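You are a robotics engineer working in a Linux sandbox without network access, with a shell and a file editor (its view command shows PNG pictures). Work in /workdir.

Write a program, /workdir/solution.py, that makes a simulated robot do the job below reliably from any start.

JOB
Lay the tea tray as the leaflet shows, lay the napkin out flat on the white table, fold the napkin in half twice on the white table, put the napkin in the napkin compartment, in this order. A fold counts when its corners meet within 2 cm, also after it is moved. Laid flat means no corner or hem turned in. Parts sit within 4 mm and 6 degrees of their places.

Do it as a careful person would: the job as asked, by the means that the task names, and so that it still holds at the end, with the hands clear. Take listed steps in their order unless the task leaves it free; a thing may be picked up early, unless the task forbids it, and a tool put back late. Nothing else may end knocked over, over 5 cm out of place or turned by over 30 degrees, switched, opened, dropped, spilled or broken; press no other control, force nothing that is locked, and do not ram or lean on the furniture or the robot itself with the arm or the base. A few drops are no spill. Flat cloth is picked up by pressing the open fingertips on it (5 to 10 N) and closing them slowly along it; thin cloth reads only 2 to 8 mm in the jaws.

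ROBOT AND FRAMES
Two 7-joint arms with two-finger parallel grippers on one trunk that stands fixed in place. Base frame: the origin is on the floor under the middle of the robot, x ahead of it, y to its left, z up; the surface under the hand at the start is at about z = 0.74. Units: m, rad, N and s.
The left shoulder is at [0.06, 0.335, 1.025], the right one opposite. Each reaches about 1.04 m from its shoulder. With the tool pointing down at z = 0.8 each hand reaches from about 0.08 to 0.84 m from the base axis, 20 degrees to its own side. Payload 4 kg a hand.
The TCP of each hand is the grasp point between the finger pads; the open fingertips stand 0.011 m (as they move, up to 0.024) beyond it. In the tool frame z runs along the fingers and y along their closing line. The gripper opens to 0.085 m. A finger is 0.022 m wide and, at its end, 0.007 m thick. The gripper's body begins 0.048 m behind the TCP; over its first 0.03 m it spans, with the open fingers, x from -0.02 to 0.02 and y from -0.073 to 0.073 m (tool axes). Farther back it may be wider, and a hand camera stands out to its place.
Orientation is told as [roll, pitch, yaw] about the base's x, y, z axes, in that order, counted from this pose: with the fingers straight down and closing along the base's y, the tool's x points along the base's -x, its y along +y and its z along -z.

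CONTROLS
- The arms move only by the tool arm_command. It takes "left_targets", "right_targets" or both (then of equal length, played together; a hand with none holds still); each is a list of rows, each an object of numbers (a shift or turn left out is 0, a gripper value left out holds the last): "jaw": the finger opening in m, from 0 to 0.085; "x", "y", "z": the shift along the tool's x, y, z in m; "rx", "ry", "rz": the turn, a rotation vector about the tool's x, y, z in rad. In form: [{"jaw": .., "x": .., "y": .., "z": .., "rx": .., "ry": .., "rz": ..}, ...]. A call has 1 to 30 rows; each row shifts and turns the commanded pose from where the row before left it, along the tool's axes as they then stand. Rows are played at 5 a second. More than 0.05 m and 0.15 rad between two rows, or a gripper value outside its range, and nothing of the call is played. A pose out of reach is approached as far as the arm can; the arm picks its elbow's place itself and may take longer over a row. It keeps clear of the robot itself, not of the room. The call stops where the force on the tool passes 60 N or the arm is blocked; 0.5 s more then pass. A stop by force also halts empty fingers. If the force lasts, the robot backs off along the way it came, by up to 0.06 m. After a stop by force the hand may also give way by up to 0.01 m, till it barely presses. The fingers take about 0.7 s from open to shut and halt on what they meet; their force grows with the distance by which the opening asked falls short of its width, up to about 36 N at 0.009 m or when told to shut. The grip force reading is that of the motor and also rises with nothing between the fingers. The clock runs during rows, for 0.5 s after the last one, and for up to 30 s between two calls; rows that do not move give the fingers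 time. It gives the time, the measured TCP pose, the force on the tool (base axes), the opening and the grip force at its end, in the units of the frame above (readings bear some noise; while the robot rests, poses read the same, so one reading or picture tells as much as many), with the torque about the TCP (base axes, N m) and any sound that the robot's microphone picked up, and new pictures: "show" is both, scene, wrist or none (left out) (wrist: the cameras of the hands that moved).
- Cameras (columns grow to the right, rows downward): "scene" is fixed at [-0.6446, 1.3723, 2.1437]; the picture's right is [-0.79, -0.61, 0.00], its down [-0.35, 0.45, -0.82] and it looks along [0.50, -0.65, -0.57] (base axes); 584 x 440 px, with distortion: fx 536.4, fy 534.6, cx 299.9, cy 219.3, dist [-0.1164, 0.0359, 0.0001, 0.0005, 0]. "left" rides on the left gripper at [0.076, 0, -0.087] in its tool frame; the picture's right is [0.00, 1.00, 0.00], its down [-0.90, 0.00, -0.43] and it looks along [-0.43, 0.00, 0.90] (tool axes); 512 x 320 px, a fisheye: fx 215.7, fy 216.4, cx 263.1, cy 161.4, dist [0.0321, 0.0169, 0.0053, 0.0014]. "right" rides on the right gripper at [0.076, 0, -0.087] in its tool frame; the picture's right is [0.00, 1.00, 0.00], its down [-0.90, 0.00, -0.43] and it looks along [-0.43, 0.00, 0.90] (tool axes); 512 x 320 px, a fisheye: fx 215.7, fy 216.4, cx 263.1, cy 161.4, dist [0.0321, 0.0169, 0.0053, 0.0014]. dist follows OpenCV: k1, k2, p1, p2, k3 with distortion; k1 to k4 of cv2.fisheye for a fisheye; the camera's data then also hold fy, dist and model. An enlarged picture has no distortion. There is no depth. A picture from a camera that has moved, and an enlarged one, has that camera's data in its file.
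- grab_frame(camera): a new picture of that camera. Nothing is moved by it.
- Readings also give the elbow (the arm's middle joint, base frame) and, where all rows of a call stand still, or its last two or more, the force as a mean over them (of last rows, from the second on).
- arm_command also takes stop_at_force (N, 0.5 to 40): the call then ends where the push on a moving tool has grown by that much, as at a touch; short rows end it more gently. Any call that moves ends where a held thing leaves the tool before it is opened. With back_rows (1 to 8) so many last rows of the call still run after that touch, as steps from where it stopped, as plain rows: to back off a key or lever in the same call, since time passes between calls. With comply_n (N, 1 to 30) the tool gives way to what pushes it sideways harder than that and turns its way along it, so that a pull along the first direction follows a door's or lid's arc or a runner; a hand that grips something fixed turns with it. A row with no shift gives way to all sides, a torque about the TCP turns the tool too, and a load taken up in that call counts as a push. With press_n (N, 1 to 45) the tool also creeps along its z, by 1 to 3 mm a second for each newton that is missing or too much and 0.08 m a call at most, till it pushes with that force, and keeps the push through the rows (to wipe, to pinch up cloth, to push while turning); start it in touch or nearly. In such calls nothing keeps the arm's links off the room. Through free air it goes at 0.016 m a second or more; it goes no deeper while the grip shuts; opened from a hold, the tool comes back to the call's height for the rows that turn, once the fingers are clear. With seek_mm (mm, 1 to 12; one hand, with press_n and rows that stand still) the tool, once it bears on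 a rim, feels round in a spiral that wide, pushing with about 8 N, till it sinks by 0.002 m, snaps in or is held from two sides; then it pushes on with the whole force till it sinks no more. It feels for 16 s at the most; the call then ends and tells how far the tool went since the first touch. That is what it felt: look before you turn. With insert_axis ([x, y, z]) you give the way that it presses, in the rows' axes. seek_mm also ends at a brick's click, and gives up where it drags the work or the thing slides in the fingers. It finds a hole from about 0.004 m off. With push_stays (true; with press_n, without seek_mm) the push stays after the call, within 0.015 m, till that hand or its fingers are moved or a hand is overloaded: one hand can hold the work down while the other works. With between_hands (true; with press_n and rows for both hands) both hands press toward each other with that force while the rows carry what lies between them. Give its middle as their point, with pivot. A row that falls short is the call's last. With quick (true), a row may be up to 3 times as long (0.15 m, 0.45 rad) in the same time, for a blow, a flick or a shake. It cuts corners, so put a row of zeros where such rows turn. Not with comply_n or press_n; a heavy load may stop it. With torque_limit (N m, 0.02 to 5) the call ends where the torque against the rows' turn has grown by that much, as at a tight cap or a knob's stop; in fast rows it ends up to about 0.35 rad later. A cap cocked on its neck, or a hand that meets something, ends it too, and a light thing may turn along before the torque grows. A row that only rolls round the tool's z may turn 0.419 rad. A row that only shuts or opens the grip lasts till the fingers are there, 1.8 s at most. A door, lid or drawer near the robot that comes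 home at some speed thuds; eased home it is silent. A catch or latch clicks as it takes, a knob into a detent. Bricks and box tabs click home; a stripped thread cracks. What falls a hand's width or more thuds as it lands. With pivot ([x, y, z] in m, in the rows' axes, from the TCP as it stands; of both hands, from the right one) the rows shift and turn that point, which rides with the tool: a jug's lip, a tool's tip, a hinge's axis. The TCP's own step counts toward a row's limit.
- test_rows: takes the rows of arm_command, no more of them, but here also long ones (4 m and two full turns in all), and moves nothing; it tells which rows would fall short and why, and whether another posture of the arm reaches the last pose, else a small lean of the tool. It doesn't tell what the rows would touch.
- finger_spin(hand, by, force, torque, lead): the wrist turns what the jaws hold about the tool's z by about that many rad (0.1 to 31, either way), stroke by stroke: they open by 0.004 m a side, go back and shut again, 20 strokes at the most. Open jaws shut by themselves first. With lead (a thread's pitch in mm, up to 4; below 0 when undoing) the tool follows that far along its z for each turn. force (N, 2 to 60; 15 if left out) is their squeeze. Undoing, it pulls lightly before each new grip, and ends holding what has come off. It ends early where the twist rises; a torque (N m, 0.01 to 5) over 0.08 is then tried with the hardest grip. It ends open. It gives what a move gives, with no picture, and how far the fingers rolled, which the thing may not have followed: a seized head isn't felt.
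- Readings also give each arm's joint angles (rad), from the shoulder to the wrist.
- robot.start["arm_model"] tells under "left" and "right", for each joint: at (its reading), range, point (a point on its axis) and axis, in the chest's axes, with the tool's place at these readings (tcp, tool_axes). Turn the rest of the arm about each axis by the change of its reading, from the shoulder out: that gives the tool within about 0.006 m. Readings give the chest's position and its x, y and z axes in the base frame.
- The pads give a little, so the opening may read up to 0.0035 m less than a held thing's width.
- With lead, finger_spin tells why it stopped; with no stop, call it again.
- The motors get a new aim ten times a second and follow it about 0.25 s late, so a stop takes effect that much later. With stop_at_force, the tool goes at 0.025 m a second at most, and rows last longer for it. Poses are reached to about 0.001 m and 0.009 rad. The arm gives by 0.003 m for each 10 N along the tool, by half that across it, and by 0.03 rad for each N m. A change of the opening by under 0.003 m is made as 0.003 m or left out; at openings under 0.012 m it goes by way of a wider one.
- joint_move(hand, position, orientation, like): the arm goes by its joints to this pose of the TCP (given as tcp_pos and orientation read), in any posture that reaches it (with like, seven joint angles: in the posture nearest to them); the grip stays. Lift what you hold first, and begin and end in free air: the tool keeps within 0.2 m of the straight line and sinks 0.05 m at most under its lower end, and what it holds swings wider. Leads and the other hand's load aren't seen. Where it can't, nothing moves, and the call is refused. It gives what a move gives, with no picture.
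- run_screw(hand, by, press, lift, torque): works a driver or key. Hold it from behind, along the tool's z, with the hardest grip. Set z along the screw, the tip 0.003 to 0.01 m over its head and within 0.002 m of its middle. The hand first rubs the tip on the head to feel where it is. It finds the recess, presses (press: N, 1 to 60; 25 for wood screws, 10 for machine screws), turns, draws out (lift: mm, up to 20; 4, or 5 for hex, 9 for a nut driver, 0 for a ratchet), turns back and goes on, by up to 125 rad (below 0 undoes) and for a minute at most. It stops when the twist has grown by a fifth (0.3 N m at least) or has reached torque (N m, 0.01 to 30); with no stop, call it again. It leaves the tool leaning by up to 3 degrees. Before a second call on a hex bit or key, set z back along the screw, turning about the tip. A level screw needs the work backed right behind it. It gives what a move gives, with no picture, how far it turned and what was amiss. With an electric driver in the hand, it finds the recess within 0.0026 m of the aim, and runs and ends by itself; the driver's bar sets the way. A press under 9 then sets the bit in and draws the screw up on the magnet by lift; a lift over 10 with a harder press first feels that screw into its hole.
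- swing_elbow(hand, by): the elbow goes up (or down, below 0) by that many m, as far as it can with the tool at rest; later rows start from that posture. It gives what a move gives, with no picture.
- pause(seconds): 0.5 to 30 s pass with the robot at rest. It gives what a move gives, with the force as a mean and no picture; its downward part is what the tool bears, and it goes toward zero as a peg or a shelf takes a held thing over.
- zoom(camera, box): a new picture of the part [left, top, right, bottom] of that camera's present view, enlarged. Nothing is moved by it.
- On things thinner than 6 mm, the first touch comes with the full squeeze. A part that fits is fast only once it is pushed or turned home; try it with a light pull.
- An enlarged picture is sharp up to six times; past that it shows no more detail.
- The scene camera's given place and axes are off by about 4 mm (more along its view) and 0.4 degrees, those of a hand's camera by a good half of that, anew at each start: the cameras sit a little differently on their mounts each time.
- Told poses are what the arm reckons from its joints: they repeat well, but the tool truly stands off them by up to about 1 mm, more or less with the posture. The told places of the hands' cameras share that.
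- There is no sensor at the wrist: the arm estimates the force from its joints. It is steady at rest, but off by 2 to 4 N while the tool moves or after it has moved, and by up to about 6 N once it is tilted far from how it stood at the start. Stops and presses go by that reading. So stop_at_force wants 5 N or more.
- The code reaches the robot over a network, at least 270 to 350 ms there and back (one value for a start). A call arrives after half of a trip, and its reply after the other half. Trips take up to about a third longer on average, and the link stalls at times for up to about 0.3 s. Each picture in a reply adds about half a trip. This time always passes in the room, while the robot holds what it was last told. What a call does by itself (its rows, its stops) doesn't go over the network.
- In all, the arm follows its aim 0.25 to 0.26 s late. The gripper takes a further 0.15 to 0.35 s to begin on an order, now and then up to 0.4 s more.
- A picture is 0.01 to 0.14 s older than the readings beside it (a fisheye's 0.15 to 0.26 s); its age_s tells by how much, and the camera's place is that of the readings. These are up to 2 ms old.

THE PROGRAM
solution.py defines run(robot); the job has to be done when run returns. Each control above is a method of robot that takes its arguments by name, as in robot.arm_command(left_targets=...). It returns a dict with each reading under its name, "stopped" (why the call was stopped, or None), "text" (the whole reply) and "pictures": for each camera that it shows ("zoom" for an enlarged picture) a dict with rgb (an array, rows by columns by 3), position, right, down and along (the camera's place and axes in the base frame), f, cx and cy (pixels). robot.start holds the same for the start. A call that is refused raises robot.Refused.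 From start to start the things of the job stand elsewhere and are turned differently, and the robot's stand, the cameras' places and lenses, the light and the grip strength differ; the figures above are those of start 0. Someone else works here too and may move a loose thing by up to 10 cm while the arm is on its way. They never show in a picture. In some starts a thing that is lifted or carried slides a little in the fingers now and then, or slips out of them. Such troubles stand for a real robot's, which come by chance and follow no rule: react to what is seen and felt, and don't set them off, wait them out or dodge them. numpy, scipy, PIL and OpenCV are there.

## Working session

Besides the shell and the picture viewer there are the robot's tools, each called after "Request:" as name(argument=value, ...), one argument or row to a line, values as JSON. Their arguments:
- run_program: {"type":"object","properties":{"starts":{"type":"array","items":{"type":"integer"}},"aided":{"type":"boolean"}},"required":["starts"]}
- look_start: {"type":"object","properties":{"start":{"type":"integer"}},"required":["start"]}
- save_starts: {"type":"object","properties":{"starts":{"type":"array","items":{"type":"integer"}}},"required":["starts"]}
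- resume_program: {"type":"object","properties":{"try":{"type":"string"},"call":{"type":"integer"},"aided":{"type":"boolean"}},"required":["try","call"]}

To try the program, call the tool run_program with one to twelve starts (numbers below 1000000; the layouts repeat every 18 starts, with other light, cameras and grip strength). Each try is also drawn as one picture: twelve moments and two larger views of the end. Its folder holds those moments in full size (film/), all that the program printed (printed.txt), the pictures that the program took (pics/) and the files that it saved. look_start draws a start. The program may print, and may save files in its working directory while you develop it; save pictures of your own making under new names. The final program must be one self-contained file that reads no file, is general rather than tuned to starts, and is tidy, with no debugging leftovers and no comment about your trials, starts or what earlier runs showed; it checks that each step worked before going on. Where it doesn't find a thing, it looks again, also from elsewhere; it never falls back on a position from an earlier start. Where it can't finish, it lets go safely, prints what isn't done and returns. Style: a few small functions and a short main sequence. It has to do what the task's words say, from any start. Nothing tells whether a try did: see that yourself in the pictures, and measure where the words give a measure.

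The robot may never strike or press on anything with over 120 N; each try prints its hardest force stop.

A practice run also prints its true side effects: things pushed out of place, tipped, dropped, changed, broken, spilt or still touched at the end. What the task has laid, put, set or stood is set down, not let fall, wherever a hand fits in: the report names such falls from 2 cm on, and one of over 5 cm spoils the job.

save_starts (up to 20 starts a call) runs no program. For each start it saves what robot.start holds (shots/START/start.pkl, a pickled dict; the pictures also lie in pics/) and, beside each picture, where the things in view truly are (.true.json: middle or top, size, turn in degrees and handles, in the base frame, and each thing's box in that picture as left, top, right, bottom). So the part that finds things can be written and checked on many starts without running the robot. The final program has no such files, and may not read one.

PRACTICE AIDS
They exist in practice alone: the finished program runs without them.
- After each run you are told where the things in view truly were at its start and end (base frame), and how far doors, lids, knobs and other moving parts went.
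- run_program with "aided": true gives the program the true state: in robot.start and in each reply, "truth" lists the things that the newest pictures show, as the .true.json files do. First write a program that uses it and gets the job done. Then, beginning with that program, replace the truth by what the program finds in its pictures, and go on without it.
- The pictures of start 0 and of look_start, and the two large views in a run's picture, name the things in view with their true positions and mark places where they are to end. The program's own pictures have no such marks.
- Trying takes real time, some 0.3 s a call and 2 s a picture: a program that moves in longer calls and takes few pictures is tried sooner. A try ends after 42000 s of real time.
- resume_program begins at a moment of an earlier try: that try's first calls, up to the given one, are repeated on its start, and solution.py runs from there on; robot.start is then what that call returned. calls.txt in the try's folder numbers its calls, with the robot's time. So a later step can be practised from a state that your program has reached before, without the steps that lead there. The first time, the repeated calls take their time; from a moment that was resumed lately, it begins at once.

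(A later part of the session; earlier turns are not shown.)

```bash
cd /workdir && cat mk.sh && cat src/core.py
```

```text
#!/bin/bash
cd /workdir; rm -rf tmp/var; mkdir -p tmp/var; chmod 777 tmp/var
cat $(for f in core "$@"; do echo src/$f.py; done) > solution.py; python3 -m py_compile solution.py; date
from collections import namedtuple

import cv2
import numpy as np
from scipy.spatial.transform import Rotation

HANDS = ("left", "right")
SIDE = {"left": 1, "right": -1}
SHOULDER = {h: np.array([0.06, 0.335 * SIDE[h], 1.025]) for h in HANDS}
WRIST = 0.31                  # from the TCP to the wrist centre
NEAR, REACH = 0.27, 0.715     # from the shoulder to the wrist centre
TIPS = 0.024                  # from the TCP to the shut fingertips
DOWN = np.diag([-1.0, 1.0, -1.0])
TABLE_Z = 0.74
X, Y = np.eye(2)

# Balls (x, y, z, radius in tool axes) that stand for the hand, its camera and the wrist.
HAND_BALLS = np.array([
    [0, 0.02, -0.005, 0.02], [0, -0.02, -0.005, 0.02], [0, 0.04, -0.06, 0.027], [0, -0.04, -0.06, 0.027],
    [0, 0, -0.11, 0.045], [0, 0, -0.18, 0.048], [0, 0, -0.25, 0.05], [0, 0, -0.31, 0.065],
    [0.076, 0, -0.095, 0.028], [0.06, 0.025, -0.17, 0.03], [0.06, -0.025, -0.17, 0.03], [-0.05, 0, -0.11, 0.025]])

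# tilt is a level vector: the way the fingers lean, as long as the angle.
Pose = namedtuple("Pose", "p yaw tilt jaw", defaults=(np.zeros(2), None))


class Setback(Exception):
    """A step did not work; the caller looks again and starts it anew."""


# ---------------------------------------------------------------- geometry

def norm(v):
    return np.linalg.norm(v, axis=-1)


def unit(v):
    return np.asarray(v, float) / (norm(v) + 1e-12)


def heading(v):
    return float(np.arctan2(v[1], v[0]))


def toward(angle):
    return np.array([np.cos(angle), np.sin(angle)])


def wrap(a, middle=0.0, period=2 * np.pi):
    return (a - middle + period / 2) % period - period / 2 + middle


def at(xy, z):
    return np.array([xy[0], xy[1], z])


def shifted(pose, xy=(0, 0), dz=0.0):
    return pose._replace(p=pose.p + at(xy, dz))


def raised(pose, dz):
    return shifted(pose, dz=dz)


def axes(pose):
    lean = Rotation.from_rotvec([pose.tilt[1], -pose.tilt[0], 0.0])
    return (lean * Rotation.from_euler("z", pose.yaw)).as_matrix() @ DOWN


def arm_span(hand, pose):
    """From the shoulder to the wrist centre."""
    return pose.p - WRIST * axes(pose)[:, 2] - SHOULDER[hand]


def mid_yaw(hand, pose):
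    """The yaw at which the wrist is in the middle of its range."""
    return heading(arm_span(hand, pose)) + np.pi * SIDE[hand]


def in_reach(hand, pose):
    """The pose, leaned as far as the arm needs to get there."""
    out = unit((pose.p - SHOULDER[hand])[:2])
    while norm(pose.tilt) < 1.3:
        span = norm(arm_span(hand, pose))
        if NEAR <= span <= REACH:
            break
        pose = pose._replace(tilt=pose.tilt + 0.004 * np.sign(span - NEAR) * out)
    return pose


def blend(a, b, s):
    return Pose(*(u + s * (v - u) for u, v in zip(a[:3], b[:3])), b.jaw)


def row_between(a, b):
    R = axes(a)
    step = (*(R.T @ (b.p - a.p)), *Rotation.from_matrix(R.T @ axes(b)).as_rotvec())
    row = dict(zip(("x", "y", "z", "rx", "ry", "rz"), map(float, step)))
    return row if b.jaw is None else {**row, "jaw": float(b.jaw)}


def hand_balls(pose):
    return pose.p + HAND_BALLS[:, :3] @ axes(pose).T


def hand_gap(a, b):
    return (norm(hand_balls(a)[:, None] - hand_balls(b)) - HAND_BALLS[:, 3] - HAND_BALLS[:, 3, None]).min()


# ---------------------------------------------------------------- pictures

def project(pic, points):
    """The pixels at which a hand camera's picture shows these points."""
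    rays = (points - pic["position"]) @ np.array([pic["right"], pic["down"], pic["along"]]).T
    if pic.get("model") == "fisheye":
        r = norm(rays[..., :2]) + 1e-12
        t = np.arctan2(r, rays[..., 2])
        scale = t * (1 + sum(k * t ** (2 * i + 2) for i, k in enumerate(pic["dist"]))) / r
    else:
        scale = 1 / np.maximum(rays[..., 2], 1e-6)
    return rays[..., :2] * scale[..., None] * [pic["f"], pic.get("fy", pic["f"])] + [pic["cx"], pic["cy"]]


class Plan:
    """A picture redrawn as a map of a level plane: rows run along x, columns along y."""

    def __init__(self, pic, centre, half, z, res=0.001):
        steps = np.arange(-round(half / res), round(half / res) + 1) * res
        self.res = res
        self.xy = np.stack(np.meshgrid(centre[0] + steps, centre[1] + steps, indexing="ij"), -1)
        pixels = project(pic, np.dstack([self.xy, np.full(self.xy.shape[:2], z)]))
        self.rgb = cv2.remap(pic["rgb"], pixels.astype(np.float32), None, cv2.INTER_LINEAR).astype(np.float32)

    def colours(self):
        """The map's colours as parts of the white table's."""
        rgb = cv2.GaussianBlur(self.rgb, (0, 0), 0.7)
        grey = rgb[(rgb.min(2) > 0.72 * rgb.max(2)) & (rgb.sum(2) > 150)]
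        return rgb / (np.median(grey, 0) if len(grey) else 255.0)


# ---------------------------------------------------------------- the robot

class Rig:
    """Moves the hands through poses and takes their pictures."""

    def __init__(self, robot):
        self.robot = robot
        self.last = robot.start

    def pose(self, hand):
        R = Rotation.from_euler("xyz", self.last[hand + "_orientation"]).as_matrix() @ DOWN
        tilt = unit(R[:2, 2]) * np.arctan2(norm(R[:2, 2]), -R[2, 2])
        pose = Pose(np.array(self.last[hand + "_tcp_pos"], float), 0.0, tilt)
        by_wrist = mid_yaw(hand, pose) - SIDE[hand] * self.last[hand + "_joint angles"][6]
        return pose._replace(yaw=wrap(-heading((axes(pose).T @ R)[:, 0]), by_wrist))

    def width(self, hand):
        return self.last[hand + "_gripper_width"]

    def settle(self):
        """Bring both arms into one posture: elbows up, wrists in the middle of their range."""
        for hand in ("right", "left"):
            s = SIDE[hand]
            self.last = self.robot.joint_move(hand=hand, position=[0.41, 0.30 * s, 1.10], orientation=[0.0, 0.0, s * np.pi / 2],
                                              like=[0.1, 0.1, 0.0, 1.5, 0.0, 1.5, 1.5])

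    def rows(self, ways, step):
        """Rows that take the hands through their ways of poses, in step with each other."""
        now = {h: self.pose(h) for h in ways}
        rows = {h: [] for h in ways}
        for goals in zip(*ways.values()):
            goals = {h: in_reach(h, g) for h, g in zip(ways, goals)}
            count = int(max(norm(g.p - now[h].p) / step for h, g in goals.items())) + 1
            while True:
                stops = {h: [now[h]] + [in_reach(h, blend(now[h], g, (k + 1) / count)) for k in range(count)] for h, g in goals.items()}
                new = {h: [row_between(a, b) for a, b in zip(s, s[1:])] for h, s in stops.items()}
                turn = max(max(norm([r["rx"], r["ry"], r["rz"]]) for n in new.values() for r in n),
                           max(abs(g.yaw - now[h].yaw) / count for h, g in goals.items()))
                if turn < 0.145 or count > 90:
                    break
                count = max(count + 1, int(count * turn / 0.145))
            for h in ways:
                rows[h] += new[h]
            now = goals
        return rows

    def play(self, rows, **options):
        """Play rows; tells why they were stopped, if they were."""
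        for i in range(0, max(map(len, rows.values())), 30):
            self.last = self.robot.arm_command(**{h + "_targets": r[i:i + 30] for h, r in rows.items()}, **options)
            if self.last["stopped"]:
                break
        return self.last["stopped"]

    def attempt(self, ways, step=0.047, **options):
        return self.play(self.rows(ways, step), **options)

    def move(self, ways, step=0.047):
        """Go all the way, or raise a Setback."""
        stopped = self.attempt(ways, step)
        if stopped:
            raise Setback(stopped)
        for hand, way in ways.items():
            if norm(self.pose(hand).p - way[-1].p) > 0.02:
                raise Setback(f"the {hand} hand did not get to its place")

    def go(self, hand, *way, step=0.047):
        self.move({hand: way}, step)

    def look(self, hand, centre, half):
        """An enlarged picture of what lies within half of a point."""
        pose = self.pose(hand)
        R = axes(pose)
        lens = dict(position=pose.p + R @ [0.076, 0, -0.087], right=R[:, 1], down=R @ [-0.902, 0, -0.431], along=R @ [-0.431, 0, 0.902],
                    f=215.7, cx=263.1, cy=161.4, model="fisheye", dist=[0.0321, 0.0169, 0.0053, 0.0014])
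        pixels = project(lens, centre + half * np.array([at(toward(a), 0) for a in np.arange(16) * np.pi / 8]))
        box = np.clip([*pixels.min(0), *pixels.max(0)], 0, [512, 320, 512, 320])
        self.reply = self.robot.zoom(camera=hand, box=[int(b) for b in box])
        return self.reply["pictures"]["zoom"]


def viewpoint(xy, height, yaw):
    """The pose that holds the camera over a point, with the open fingers out of the way."""
    pose = Pose(np.zeros(3), yaw, -0.17 * toward(yaw), 0.085)
    return pose._replace(p=at(xy, TABLE_Z + height) - axes(pose) @ [0.076, 0, -0.087])
```

```bash
cd /workdir && cat src/cloth.py && cat src/hooks.py && cat src/m1.py src/e13.py
```

```text
# ---------------------------------------------------------------- seeing the napkin

NAPKIN = 0.272                # the length of a hem
ONE_LAYER, TWO_LAYERS = 0.0011, 0.0022   # the least that the jaws read on such a pleat

STILL = {"z": 1e-4}

Tip = namedtuple("Tip", "xy inward angle")
Spot = namedtuple("Spot", "xy closing turn", defaults=(0.0,))


class Cloth:
    """The napkin's outline in a map of the table."""

    def __init__(self, plan):
        r, g, b = plan.colours().transpose(2, 0, 1)
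        mask = ((b < 0.83 * r) & (g - b > 0.58 * (r - b)) & (g - b < 0.9 * (r - b)) & (r > 0.25)).astype(np.uint8)
        mask = cv2.morphologyEx(mask, cv2.MORPH_OPEN, np.ones((3, 3), np.uint8))
        mask = cv2.morphologyEx(mask, cv2.MORPH_CLOSE, cv2.getStructuringElement(cv2.MORPH_ELLIPSE, (13, 13)))
        contour = max(cv2.findContours(mask, cv2.RETR_EXTERNAL, cv2.CHAIN_APPROX_NONE)[0], key=cv2.contourArea, default=None)
        if contour is None or cv2.contourArea(contour) * plan.res ** 2 < 0.002:
            raise Setback("the napkin is not in view")
        self.inside = plan.xy[cv2.drawContours(0 * mask, [contour], -1, 1, -1) > 0]
        self.outline = plan.xy[contour[:, 0, 1], contour[:, 0, 0]]
        self.centre = self.inside.mean(0)
        self.cell = plan.res ** 2
        self.area = len(self.inside) * self.cell

    def tip_at(self, xy, radius=0.03):
        near = self.inside[norm(self.inside - xy) < radius]
        return Tip(xy, unit(near.mean(0) - xy), 2 * len(near) * self.cell / radius ** 2)

    def tips(self):
        """The outline's outer bends, the sharpest first."""
        hull = cv2.convexHull(self.outline.astype(np.float32))[:, 0].astype(float)
        tips = []
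        for tip in sorted(map(self.tip_at, hull), key=lambda t: t.angle):
            if all(norm(tip.xy - t.xy) > 0.04 for t in tips):
                tips.append(tip)
        return tips

    def tip_far_from(self, xy):
        return self.tip_at(self.outline[np.argmax(norm(self.outline - xy))])

    def corners(self):
        """Where the lines along the four sides meet, in order round the napkin."""
        corners = cv2.boxPoints(cv2.minAreaRect(self.outline.astype(np.float32))).astype(float)
        for _ in range(2):
            lines = []
            for a, b in zip(corners, np.roll(corners, -1, 0)):
                way = unit(b - a)
                across = np.array([-way[1], way[0]])
                s, t = (self.outline - a) @ way, (self.outline - a) @ across
                on_side = (abs(t) < 0.03) & (s > 0.02) & (s < norm(b - a) - 0.02)
                slope, shift = np.polyfit(s[on_side], t[on_side], 1) if on_side.sum() > 20 else (0, 0)
                lines.append((across - slope * way, (across - slope * way) @ a + shift))
            corners = np.array([np.linalg.solve([m[0], n[0]], [m[1], n[1]]) for m, n in zip(lines[-1:] + lines, lines)])
        return corners

    def misfit(self, width, length):
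        """How far the outline is from a rectangle of this size: at its corners, along its sides and in its size."""
        corners = self.corners()
        sides = norm(corners - np.roll(corners, 1, 0))
        quad = corners.astype(np.float32)
        return (max(norm(self.outline - c).min() for c in corners),
                max(abs(cv2.pointPolygonTest(quad, tuple(p), True)) for p in self.outline[::5]),
                abs(np.sort(sides) - [width, width, length, length]).max())

    def is_flat(self):
        return all(np.less(self.misfit(NAPKIN, NAPKIN), [0.008, 0.009, 0.012]))

    def hems(self):
        """Pairs of corners that show a whole hem between them."""
        tips = [t for t in self.tips() if 1.1 < t.angle < 2.0]
        return [(a, b) for a in tips for b in tips
                if a.xy[1] > b.xy[1] and abs(norm(a.xy - b.xy) - NAPKIN) < 0.025 and abs(a.inward @ b.inward) < 0.5
                and min(a.inward @ unit(b.xy - a.xy), b.inward @ unit(a.xy - b.xy)) > 0.45]

    def middle_line(self, way):
        """The middles of the two opposite sides that lie most nearly along way from each other, the leading one first."""
        corners = self.corners()
        middles = (corners + np.roll(corners, 1, 0)) / 2
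        k = np.argmax([unit(m - corners.mean(0)) @ way for m in middles])
        return middles[k], middles[k - 2]


# ---------------------------------------------------------------- handling the napkin

def fingertips_on(xy, z, yaw, pitch):
    pose = Pose(np.zeros(3), yaw, pitch * toward(yaw))
    return pose._replace(p=at(xy, z + 0.011 * abs(np.sin(pitch))) - TIPS * axes(pose)[:, 2])


def tip_spot(tip, inward=None, deeper=0.0):
    """Where to pinch a tip so that both fingers press on it; it is to be turned until it points inward."""
    inset = np.clip(0.026 / np.tan(min(tip.angle, 2.5) / 2), 0.026, 0.04) + deeper
    turn = 0.0 if inward is None else wrap(heading(inward) - heading(tip.inward))
    return Spot(tip.xy + inset * tip.inward, heading(tip.inward) + np.pi / 2, turn)


class Napkin:
    """Spreads, folds and stows the napkin, on the free table between the tray and the table's left end."""

    def __init__(self, rig, tray):
        self.rig, self.tray = rig, tray
        self.front, self.back = tray[0] - 0.17, tray[0] + 0.14
        self.right = tray[1] + 0.18
        self.middle = np.array([tray[0], self.right + NAPKIN / 2])
        self.lane = np.clip(0.46, self.front + 0.09, self.back - 0.12)

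    def parked(self, hand):
        return Pose(np.array([0.42, 0.58 if hand == "left" else self.tray[1] - 0.08, 1.0]), SIDE[hand] * np.pi, jaw=0.085)

    def see(self, hand, xy, half, z=TABLE_Z + 0.002):
        self.rig.go(hand, viewpoint(xy, min(0.46, 0.1 + 1.4 * half), SIDE[hand] * np.pi))
        return Cloth(Plan(self.rig.look(hand, at(xy, z), half), xy, half, z))

    def find(self):
        """Find the whole napkin, with both hands empty."""
        xy = self.middle + 0.05 * Y
        self.rig.move({"left": [viewpoint(xy, 0.46, np.pi)], "right": [self.parked("right")]})
        return Cloth(Plan(self.rig.look("left", at(xy, TABLE_Z), 0.3), xy, 0.33, TABLE_Z + 0.002))

    def room(self, pose):
        """How far a hand keeps from the leaflet behind and from the things on the tray."""
        balls, radii = hand_balls(pose), HAND_BALLS[:, 3]
        leaflet = 0.82 * (self.back + 0.04 - balls[:, 0]) + 0.57 * (balls[:, 2] - TABLE_Z)
        low, high = at(self.tray + [0.07, -0.1], 0), at(self.tray + [0.135, 0.1], TABLE_Z + 0.105)
        return (np.minimum(leaflet, norm(balls - np.clip(balls, low, high))) - radii).min()

    def grips(self, hand, spot, z):
        """The poses in which a hand can pinch a spot, each with a cost."""
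        grips = []
        for yaw in wrap(spot.closing + np.pi / 2, 0, np.pi) + np.pi * np.arange(-3, 4):
            for pitch in np.radians(np.arange(-40, 41, 4)):
                pose = fingertips_on(spot.xy, z, yaw, pitch)
                twist = abs(yaw - mid_yaw(hand, pose)), abs(yaw + spot.turn - mid_yaw(hand, pose))
                if twist[0] < 2.8 and NEAR < norm(arm_span(hand, pose)) < REACH and self.room(pose) > 0.005:
                    grips.append((abs(pitch) + 0.03 * twist[0] + 3 * max(0, twist[1] - 2.5), pose))
        if not grips:
            raise Setback(f"the napkin is out of the {hand} hand's reach")
        return grips

    def choose_grips(self, spots, z, holder=None):
        options = {h: self.grips(h, s, z) for h, s in spots.items()}
        if holder:
            options[holder] = [(0, self.rig.pose(holder))]
        if len(options) == 1:
            return {h: min(grips, key=lambda g: g[0])[1] for h, grips in options.items()}
        pairs = [(a[0] + b[0] + 40 * max(0, 0.02 - hand_gap(a[1], b[1])), a[1], b[1]) for a in options["left"] for b in options["right"]]
        best = dict(zip(HANDS, min(pairs, key=lambda p: p[0])[1:]))
        return {h: best[h] for h in spots}

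    def pinch(self, spots, jaw=0.036, press=7, holder=None, z=TABLE_Z + 0.001):
        """Press the open fingertips on the spots and shut them slowly; tells the poses in which the hands are to carry."""
        rig = self.rig
        grips = self.choose_grips(spots, z, holder)
        places = {**{h: rig.pose(h) for h in HANDS if h == holder}, **grips}
        span = places["left"].p - places["right"].p if len(places) == 2 else np.zeros(3)
        rows, ways = {}, {}
        for hand, grip in grips.items():
            R = axes(grip)
            touch = grip._replace(p=grip.p + R[:, 2] * 1.3 * jaw ** 2, jaw=jaw)
            aside = SIDE[hand] * unit(span)[:2]
            ways[hand] = [shifted(touch, 0.05 * aside, 0.13), raised(touch, 0.05), raised(touch, 0.012), raised(touch, 0.001)]
            give = -SIDE[hand] * (R[:, 1] @ unit(span)) * jaw / 16
            rows[hand] = [STILL] * 6 + [{**STILL, "jaw": float(j), "y": float(give)} for j in np.linspace(jaw, 0, 9)[1:]] + [STILL] * 2
        rig.move(ways)
        rig.play(rows, press_n=press)
        rig.attempt({h: [raised(rig.pose(h), 0.03)] for h in grips})
        self.check_hold(grips)
        return {h: Pose(rig.pose(h).p, grips[h].yaw + spots[h].turn) for h in grips}

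    def check_hold(self, hands, least=ONE_LAYER):
        for hand in hands:
            if self.rig.width(hand) < least:
                raise Setback(f"the {hand} hand has no hold of the napkin")

    def span(self):
        return norm(self.rig.pose("left").p - self.rig.pose("right").p)

    def stretch(self, span):
        """Part the hands up to this span, or till the cloth is taut."""
        left, right = (self.rig.pose(h) for h in HANDS)
        away = unit(left.p - right.p)[:2]
        if span > self.span() + 0.005:
            if self.rig.attempt({"left": [shifted(left, away * (span - self.span()))]}, step=0.01, stop_at_force=5):
                self.check_hold(HANDS)
                self.rig.go("left", shifted(self.rig.pose("left"), -0.012 * away))

    def drape(self, ends, way, length, span=None, z=TABLE_Z):
        """Hang the cloth from the hands and draw it onto the table, so that it trails behind their end poses."""
        rig = self.rig

        def poses(hand, *stops):
            return [ends[hand]._replace(p=at(ends[hand].p[:2] - back * way, z + TIPS + up)) for back, up in stops]

        lifts = {h: raised(rig.pose(h), 0.4 * length if len(ends) == 2 else length) for h in ends}
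        rig.move({h: [lifts[h], *poses(h, (1.1 * length + 0.02, length + 0.015))] for h in ends})
        self.check_hold(ends)
        if span:
            before = self.span()
            self.stretch(span)
            ends = {**ends, "left": shifted(ends["left"], (self.span() - before) * Y)}
        rig.move({h: poses(h, (1.1 * length, length - 0.005), (0.03, 0.035), (0, 0.012)) for h in ends}, step=0.035)

    def let_go(self, hands, way=(0, 0), jaw=0.04):
        poses = {h: self.rig.pose(h)._replace(jaw=jaw) for h in hands}
        self.rig.move({h: [p, shifted(p, 0.004 * np.array(way)), shifted(p, 0.02 * np.array(way), 0.08)] for h, p in poses.items()})

    def side_by_side(self, carry, x, y_right):
        """End poses for both hands in a line along y, as far apart as they are now."""
        ys = {"right": y_right, "left": y_right + self.span() - 0.002}
        return {h: pose._replace(p=np.array([x, ys[h], 0])) for h, pose in carry.items()}

    def smooth(self, way):
        """Draw the trailing hem back and apart with the fingertips, which flattens the ridge left along the leading one."""
        rig = self.rig
        spots = {h: Spot(rig.pose(h).p[:2] - 0.215 * way - 0.008 * SIDE[h] * Y, 0.0) for h in HANDS}
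        grips = self.choose_grips(spots, TABLE_Z + 0.002)
        rig.move({h: [raised(g, 0.05)._replace(jaw=0.02), raised(g, 0.012), raised(g, 0.001)] for h, g in grips.items()})
        slides = {h: row_between(g._replace(jaw=None), shifted(g, (0.003 * SIDE[h] * Y - 0.045 * way) / 8)) for h, g in grips.items()}
        rig.play({h: [STILL] * 4 + [row] * 8 for h, row in slides.items()}, press_n=5)
        rig.attempt({h: [raised(rig.pose(h), 0.08)] for h in HANDS})

    def spread_by_hem(self, carry, way, span):
        x = self.back - 0.005 if way[0] > 0 else self.front + 0.02
        self.drape(self.side_by_side(carry, x, self.right + (NAPKIN - span) / 2), way, NAPKIN - 0.03, span)
        self.let_go(HANDS, way)
        self.smooth(way)

    def untangle(self, cloth):
        """The tip that trails behind a hand is a corner, and behind a corner trails the opposite one. Laid down by
        these two the napkin is a triangle, whose apex shares a hem with either."""
        rig = self.rig
        tip = min(cloth.tips(), key=lambda t: t.angle + 20 * max(0, self.right - t.xy[1], self.front - t.xy[0], t.xy[0] - self.back))
        end = np.array([self.lane, self.right + 0.4])
        for last in (False, False, True):
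            carry = self.pinch({"left": tip_spot(tip, -Y)})
            self.drape({"left": carry["left"]._replace(p=at(end, 0))}, Y, 0.35)
            tip = self.see("right", end - 0.29 * Y, 0.17).tip_far_from(end)
            if last or norm(tip.xy - end) > 0.315:
                break
            self.let_go(["left"], Y)
            rig.go("right", self.parked("right"))
        carry.update(self.pinch({"right": tip_spot(tip, Y)}, holder="left"))
        ends = self.side_by_side(carry, max(self.front + 0.02, 0.35), self.right + 0.02)
        self.drape(ends, -X, 0.175, 0.325)
        self.let_go(["left"], -X)
        base = (ends["left"].p + ends["right"].p)[:2] / 2
        apex = self.see("left", base + 0.1 * X, 0.2).tip_far_from(base - X)
        carry = {"right": carry["right"]._replace(yaw=carry["right"].yaw + np.pi / 4)}
        self.spread_by_hem({**carry, **self.pinch({"left": tip_spot(apex, -X - Y)}, holder="right")}, X, 0.22)

    def lay_again(self, hem):
        along = unit(hem[0].xy - hem[1].xy)
        across = np.array([along[1], -along[0]])
        side = np.sign((hem[0].inward + hem[1].inward) @ across)
        spots = {h: Spot(tip.xy - 0.015 * SIDE[h] * along + 0.023 * side * across, heading(across), -heading(across)) for h, tip in zip(HANDS, hem)}
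        self.spread_by_hem(self.pinch(spots), -side * X, NAPKIN - 0.03)

    def fold_once(self, cloth):
        """Pinch up both ends of the middle line and lay the napkin down doubled behind it."""
        ends = cloth.middle_line(Y)
        along = unit(ends[0] - ends[1])
        closing = heading(along) - np.pi / 2
        carry = self.pinch({h: Spot(xy - 0.016 * SIDE[h] * along, closing, -closing) for h, xy in zip(HANDS, ends)}, jaw=0.04)
        self.drape(self.side_by_side(carry, np.clip(0.54, self.front + 0.14, self.back - 0.08), self.right + 0.016), X, 0.12)
        self.let_go(HANDS, X)

    def fold_twice(self, strip):
        """The same across the doubled napkin; a wide, firm pinch takes both layers."""
        ends = strip.middle_line(X)
        along = unit(ends[0] - ends[1])
        self.pinch({h: Spot(xy - 0.018 * SIDE[h] * along, heading(along) + np.pi / 2) for h, xy in zip(HANDS, ends)}, jaw=0.066, press=19)
        self.check_hold(["right"], TWO_LAYERS)
        shift = (self.right + 0.06 - strip.centre[1]) * Y
        self.drape({h: shifted(self.rig.pose(h), shift - 0.001 * SIDE[h] * along) for h in HANDS}, -Y, 0.11)
        self.let_go(HANDS, -Y)

    def stow(self, square):
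        """Carry the folded napkin by the middle of its last crease."""
        crease, hem = square.middle_line(-Y)
        inward = unit(hem - crease)
        carry = self.pinch({"right": Spot(crease + 0.028 * inward, heading(inward), np.pi / 2 - heading(inward))}, jaw=0.06, press=15)
        self.check_hold(["right"], TWO_LAYERS)
        self.drape({"right": carry["right"]._replace(p=at(self.tray + [-0.06, -0.035], 0))}, -Y, 0.115, z=TABLE_Z + 0.006)
        self.let_go(["right"], -Y)

    def recover(self):
        """Lay down whatever the hands still hold, well inside the table, and clear them."""
        rig = self.rig
        holding = [h for h in HANDS if ONE_LAYER <= rig.width(h) < 0.015]
        for hand in HANDS:
            if hand not in holding:
                rig.attempt({hand: [raised(rig.pose(hand), 0.002)._replace(jaw=0.04)]})
                rig.attempt({hand: [raised(rig.pose(hand), max(0, 0.9 - rig.pose(hand).p[2])), self.parked(hand)]})
        if holding:
            poses = {h: rig.pose(h) for h in holding}
            centre = np.mean([p.p for p in poses.values()], 0)
            if centre[2] > TABLE_Z + 0.08:
                shift = self.middle - centre[:2]
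                rig.attempt({h: [shifted(p, shift), shifted(p, shift, TABLE_Z + 0.05 - p.p[2])] for h, p in poses.items()})
            rig.attempt({h: [rig.pose(h)._replace(jaw=0.04), raised(rig.pose(h), 0.1)] for h in holding})

    def spread(self):
        relaid = 0
        for _ in range(8):
            try:
                cloth = self.find()
                if cloth.is_flat():
                    return cloth
                hems = sorted(cloth.hems(), key=lambda h: abs(unit(h[0].xy - h[1].xy)[0]) + abs(h[0].angle - 1.57) + abs(h[1].angle - 1.57))
                relaid = relaid + 1 if hems and relaid < 3 else 0
                if relaid:
                    self.lay_again(hems[0])
                else:
                    self.untangle(cloth)
            except Setback as setback:
                print("Spreading the napkin:", setback)
                self.recover()
        raise Setback("the napkin would not lie flat")


# ---- development hooks
import time, os, builtins
T0=time.time(); N=[0]; RIG=[None]
def log(*a):
    with open('log.txt','a') as f: builtins.print(*a,file=f)
def print(*a): log('PRINT',*a)
def tr(rig,name):
    t=[t for t in (getattr(rig,'reply',{}).get('truth') or rig.robot.start.get('truth') or []) if t['name']==name]
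    return t[0] if t else None
def variant(n):
    for k in range(1000):
        try: os.mkdir(f'/workdir/tmp/var/{k}'); return k%n
        except FileExistsError: pass
def rep(rig,tag,hands=HANDS):
    r=rig.last
    log(tag,'t',r.get('time'),'real %.0f'%(time.time()-T0),*[f"| {h[0]} jaw {1000*r[h+'_gripper_width']:.1f} p {np.round(r[h+'_tcp_pos'],3).tolist()} yaw {np.degrees(rig.pose(h).yaw):.0f} tilt {np.degrees(norm(rig.pose(h).tilt)):.0f} F {np.round(r[h+'_contact_force']).astype(int).tolist()}" for h in hands])
def hook(cls,name,before=None,after=None):
    f=getattr(cls,name)
    def g(self,*a,**k):
        if before: before(self,*a,**k)
        r=f(self,*a,**k)
        if after: after(self,r,*a,**k)
        return r
    setattr(cls,name,g)
hook(Rig,'__init__',after=lambda s,r,*a: RIG.__setitem__(0,s))
def _played(s,r,*a,**k):
    if r: log('  STOPPED',r[:110])
    for l in s.last['text'].split('\n'):
        if 'out of reach' in l: log('  REACH',l[:200])
hook(Rig,'play',after=_played)
def _cloth(s,r,plan):
    im=np.ascontiguousarray(np.clip(plan.colours()[...,::-1]*170,0,255).astype(np.uint8))
    ij=lambda q:tuple(int(round(v)) for v in ((np.array(q[:2])-plan.xy[0,0])/plan.res)[::-1])
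    for q in s.outline[::4]: cv2.circle(im,ij(q),0,(0,0,255))
    n=tr(RIG[0],'napkin')
    if n:
        for k,q in enumerate(n['own_corners']): cv2.circle(im,ij(q),4,(255,0,0),1); cv2.putText(im,str(k),tuple(np.add(ij(q),(5,0)).tolist()),0,0.5,(255,0,0))
    lo=np.maximum(np.array(ij(s.outline.min(0)))-30,0); hi=np.array(ij(s.outline.max(0)))+30
    cv2.imwrite(f'v{N[0]:02d}.png',im[lo[1]:hi[1],lo[0]:hi[0]])
    log('VIEW',N[0],'area %.2f'%(s.area/NAPKIN**2),'sides',np.round(1000*norm(s.corners()-np.roll(s.corners(),1,0))).astype(int).tolist(),'misfit',np.round(1000*np.array(s.misfit(NAPKIN,NAPKIN))).astype(int).tolist()[:2],(n['own_corners'],n['lies_open']) if n else '')
    N[0]+=1
if 'Cloth' in globals():
    hook(Cloth,'__init__',after=_cloth)
    hook(Napkin,'check_hold',before=lambda s,hands,*a: rep(s.rig,'  hold',list(hands)))
    hook(Napkin,'drape',after=lambda s,r,ends,*a,**k: rep(s.rig,'  laid',list(ends)))
    hook(Napkin,'stretch',after=lambda s,r,span: log('  stretch to %.3f got %.3f'%(span,s.span())))
    for _n in ('untangle','lay_again'): hook(Napkin,_n,before=lambda s,*a,_n=_n: log('DO',_n))
def run(robot):
    rig = Rig(robot)
    tray=np.array(tr(rig,'white table')['top'][:2])-[0.14,0.2]
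    rig.settle()
    nap=Napkin(rig,tray)
    cloth=nap.find()
    for k in range(2):
        try:
            hems = sorted(cloth.hems(), key=lambda h: abs(unit(h[0].xy - h[1].xy)[0]) + abs(h[0].angle - 1.57) + abs(h[1].angle - 1.57))
            if hems: nap.lay_again(hems[0])
            else: nap.untangle(cloth)
        except Setback as e:
            log('SETBACK',e); nap.recover()
        cloth=nap.find()
        if cloth.is_flat(): log('FLAT'); break
        if not cloth.hems(): break
    rep(rig,'end')
def run(robot):
    rig = Rig(robot)
    nap=Napkin(rig,np.array([0.505,-0.23]))
    rig.move({'left':[Pose(np.array([0.365,0.22,0.86]),np.pi/2)],'right':[Pose(np.array([0.365,-0.022,0.86]),-np.pi/2)]})
    nap.smooth(-X)
    cloth=nap.find(); log(cloth.is_flat())
    nap.fold_once(cloth)
    cloth=nap.find(); log(cloth.misfit(NAPKIN/2,NAPKIN))
    nap.fold_twice(cloth)
    cloth=nap.find(); log(cloth.misfit(NAPKIN/2,NAPKIN/2))
    rig.go('left',nap.parked('left'))
    nap.stow(cloth)
    cloth=nap.see('right',nap.tray-0.06*X,0.17); log(cloth.misfit(NAPKIN/2,NAPKIN/2))
```

```bash
cd /workdir; cat lib.py mont.py show.sh; ls runs | tail -12; cat runs/026_start12/log.txt; cat runs/026_start12/calls.txt | tail -60 | cut -c1-150
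```

```text
import json,glob,cv2,numpy as np,sys
def load(f):
    d=json.load(open(f[:-4]+'.json')); d={k:(np.array(v) if isinstance(v,list) else v) for k,v in d.items()}
    d['rgb']=np.ascontiguousarray(cv2.imread(f)[...,::-1]); return d
def src(*names):
    g={}; exec(''.join(open(f'/workdir/src/{n}.py').read() for n in names),g); return g
def truth(s):
    T={}
    for c in ('scene','left','right'):
        for t in json.load(open(f'/workdir/shots/{s}/pics/000_{c}.true.json'))['things']: T[t['name']]=t
    return T
import sys,cv2,numpy as np,glob
def mont(files,out,cols=3,size=None,label=True):
    ims=[]
    for f in files:
        im=cv2.imread(f) if isinstance(f,str) else f
        if size: 
            s=size/max(im.shape[:2]); im=cv2.resize(im,None,fx=s,fy=s,interpolation=cv2.INTER_AREA if s<1 else cv2.INTER_CUBIC)
        if label and isinstance(f,str): cv2.putText(im,f.split('/')[-1][:-4],(3,14),0,0.45,(0,0,255),1)
        ims.append(im)
    h=max(i.shape[0] for i in ims); w=max(i.shape[1] for i in ims)
    rows=(len(ims)+cols-1)//cols
    M=np.zeros((rows*h,min(cols,len(ims))*w,3),np.uint8)
    for k,im in enumerate(ims):
        M[k//cols*h:k//cols*h+im.shape[0],k%cols*w:k%cols*w+im.shape[1]]=im
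    cv2.imwrite(out,M)
if __name__=='__main__':
    cols=int(sys.argv[1]); size=int(sys.argv[2])
    mont(sys.argv[3:],'tmp/a.png',cols,size or None)
#!/bin/bash
# show.sh N [cols] [size]: last N runs
cd /workdir; date
ds=$(ls -d runs/*|tail -$1)
python3 mont.py ${2:-4} ${3:-0} $(for d in $ds; do ls $d/v*.png; done)
echo $ds
021_start1
021_start2
021_start3
021_start4
021_start5
021_start6
021_start7
022_start12
023_start12
024_start12
025_start12
026_start12
VIEW 0 area 0.99 sides [272, 270, 269, 270] misfit [5, 3] ([[0.384, -0.042, 0.741], [0.389, 0.234, 0.741], [0.664, 0.229, 0.741], [0.658, -0.046, 0.741]], 1.0)
True
  hold t 115.4 real 227 | l jaw 1.9 p [0.522, 0.215, 0.791] yaw 89 tilt 0 F [3, 1, 0] | r jaw 1.6 p [0.52, -0.023, 0.791] yaw -91 tilt 0 F [0, 1, -1]
  hold t 117.5 real 239 | l jaw 1.9 p [0.388, 0.203, 0.899] yaw 90 tilt 0 F [3, 0, -1] | r jaw 1.6 p [0.387, -0.034, 0.898] yaw -90 tilt 0 F [1, 0, 0]
  laid t 119.7 real 252 | l jaw 1.9 p [0.54, 0.201, 0.775] yaw 90 tilt 0 F [1, 2, 1] | r jaw 1.9 p [0.54, -0.034, 0.776] yaw -90 tilt 0 F [1, 1, 0]
VIEW 1 area 0.50 sides [135, 276, 135, 270] misfit [5, 5] ([[0.418, -0.059, 0.741], [0.418, 0.219, 0.742], [0.425, 0.22, 0.741], [0.426, -0.056, 0.741]], 0.51)
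(np.float64(0.005283388234481626), 0.005090709011358256, np.float64(0.004194668984153438))
  hold t 168.2 real 553 | l jaw 2.9 p [0.532, 0.085, 0.784] yaw 180 tilt 0 F [1, 0, 1] | r jaw 3.2 p [0.431, 0.085, 0.781] yaw 1 tilt 28 F [2, 1, -1]
  hold t 168.2 real 553 | r jaw 3.2 p [0.431, 0.085, 0.781] yaw 1 tilt 28 F [2, 1, -1]
  hold t 169.8 real 569 | l jaw 2.9 p [0.531, 0.152, 0.889] yaw 180 tilt 0 F [0, -1, 1] | r jaw 3.2 p [0.433, 0.15, 0.889] yaw 0 tilt 28 F [0, 0, -1]
  laid t 172.1 real 590 | l jaw 2.9 p [0.531, 0.01, 0.777] yaw 180 tilt 0 F [1, 1, 5] | r jaw 3.2 p [0.433, 0.011, 0.778] yaw 0 tilt 28 F [1, 2, 3]
VIEW 2 area 0.25 sides [140, 133, 137, 139] misfit [5, 4] ([[0.438, 0.105, 0.741], [0.441, 0.123, 0.743], [0.442, 0.121, 0.741], [0.452, 0.118, 0.741]], 0.25)
(np.float64(0.004629202570837017), 0.0035967867062430886, np.float64(0.003617714726740495))
  hold t 194.7 real 685 | r jaw 2.9 p [0.493, 0.01, 0.785] yaw -189 tilt 0 F [0, 1, -2]
  hold t 194.7 real 685 | r jaw 2.9 p [0.493, 0.01, 0.785] yaw -189 tilt 0 F [0, 1, -2]
  hold t 196.7 real 703 | r jaw 2.9 p [0.444, -0.118, 0.901] yaw -180 tilt 0 F [1, 1, 0]
  laid t 199.1 real 727 | r jaw 2.9 p [0.445, -0.266, 0.783] yaw -180 tilt 0 F [2, 1, 2]
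VIEW 3 area 0.26 sides [142, 135, 128, 141] misfit [5, 8] ([[0.4, -0.188, 0.747], [0.391, -0.173, 0.748], [0.402, -0.171, 0.747], [0.423, -0.19, 0.747]], 0.23)
(np.float64(0.00531487157490138), 0.00843306791594987, np.float64(0.008258339366062767))
1 5.8 s joint_move
2 9.9 s joint_move
3 12.5 s arm_command
4 12.8 s zoom
5 18.8 s arm_command
6 23.2 s arm_command
7 35.5 s arm_command
8 38.5 s arm_command
9 41.7 s arm_command
10 45.7 s arm_command
11 50.0 s arm_command
12 50.4 s zoom
13 53.9 s arm_command
14 54.2 s zoom
15 59.2 s arm_command
16 70.1 s arm_command
17 71.1 s arm_command
18 74.3 s arm_command
19 78.0 s arm_command
20 79.2 s arm_command
21 81.9 s arm_command
22 85.2 s arm_command
23 85.6 s zoom
24 88.8 s arm_command
25 94.7 s arm_command
26 98.0 s arm_command
27 99.3 s arm_command
28 103.1 s arm_command
29 103.5 s zoom
30 109.0 s arm_command
31 114.4 s arm_command
32 115.4 s arm_command
33 117.5 s arm_command
34 119.7 s arm_command
35 122.0 s arm_command
36 125.2 s arm_command
37 125.6 s zoom
38 132.4 s arm_command
39 166.4 s arm_command
40 168.2 s arm_command
41 169.8 s arm_command
42 172.1 s arm_command
43 175.2 s arm_command
44 180.4 s arm_command
45 180.8 s zoom
46 184.1 s arm_command
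47 187.3 s arm_command
48 193.6 s arm_command
49 194.7 s arm_command
50 196.7 s arm_command
51 199.1 s arm_command
52 201.3 s arm_command
53 203.1 s arm_command
54 203.5 s zoom
```

```bash
cd /workdir && python3 mont.py 4 300 runs/026_start12/v0*.png && ls runs/026_start12 runs/026_start12/pics; cat shots/12/pics/*scene.true.json | head -c 3500
```

```text
runs/026_start12:
calls.txt
film
film.png
log.txt
pics
printed.txt
solution.py
v00.png
v01.png
v02.png
v03.png

runs/026_start12/pics:
036_zoom.json
036_zoom.png
044_zoom.json
044_zoom.png
055_zoom.json
055_zoom.png
066_zoom.json
066_zoom.png
076_zoom.json
076_zoom.png
{"time_s": 0.0, "things": [{"name": "coaster", "centre": [0.543, -0.565, 0.748], "size": [0.058, 0.058, 0.016], "yaw": -109.0, "tilt": 0, "foot_top_z": [0.74, 0.756], "box": [353, 161, 370, 175]}, {"name": "teacup", "centre": [0.568, -0.47, 0.773], "size": [0.055, 0.054, 0.066], "yaw": 114.0, "tilt": 0, "foot_top_z": [0.74, 0.806], "box": [334, 160, 354, 187]}, {"name": "teacup cover", "centre": [0.372, -0.51, 0.753], "size": [0.056, 0.056, 0.027], "yaw": 176.0, "tilt": 0, "foot_top_z": [0.74, 0.767], "box": [403, 182, 422, 195]}, {"name": "sugar pot", "centre": [0.716, -0.43, 0.761], "size": [0.05, 0.049, 0.042], "yaw": 135.0, "tilt": 0, "foot_top_z": [0.74, 0.782], "box": [281, 164, 299, 184]}, {"name": "sugar pot lid", "centre": [0.648, -0.561, 0.753], "size": [0.05, 0.05, 0.027], "yaw": 82.0, "tilt": 0, "foot_top_z": [0.74, 0.767], "box": [319, 155, 335, 167]}, {"name": "creamer", "centre": [0.4, -0.396, 0.766], "size": [0.04, 0.04, 0.052], "yaw": -74.0, "tilt": 0, "foot_top_z": [0.74, 0.792], "box": [386, 192, 404, 216]}, {"name": "napkin", "centre": [0.49, 0.098, 0.764], "corners": [[0.412, 0.147, 0.752], [0.462, 0.022, 0.748], [0.538, 0.058, 0.754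], [0.525, 0.188, 0.741]], "top_z": 0.815, "own_corners": [[0.541, 0.122, 0.741], [0.493, 0.183, 0.76], [0.429, 0.166, 0.743], [0.544, 0.082, 0.757]], "lies_open": 0.21, "box": [249, 304, 333, 387]}, {"name": "white table", "top": [0.645, -0.03, 0.74], "size": [1.38, 0.68], "yaw": 90.0}, {"name": "napkin compartment", "top": [0.445, -0.23, 0.746], "size": [0.224, 0.198], "yaw": -90.0}, {"name": "tea tray", "centre": [0.505, -0.23, 0.749], "size": [0.24, 0.335, 0.018], "yaw": -90.0, "tilt": 0, "foot_top_z": [0.74, 0.758], "box": [254, 194, 415, 290]}, {"name": "leaflet", "centre": [0.842, -0.164, 0.873], "size": [0.42, 0.193, 0.265], "yaw": -93.0, "tilt": 0, "foot_top_z": [0.74, 1.005], "box": [98, 92, 276, 289]}]}
```

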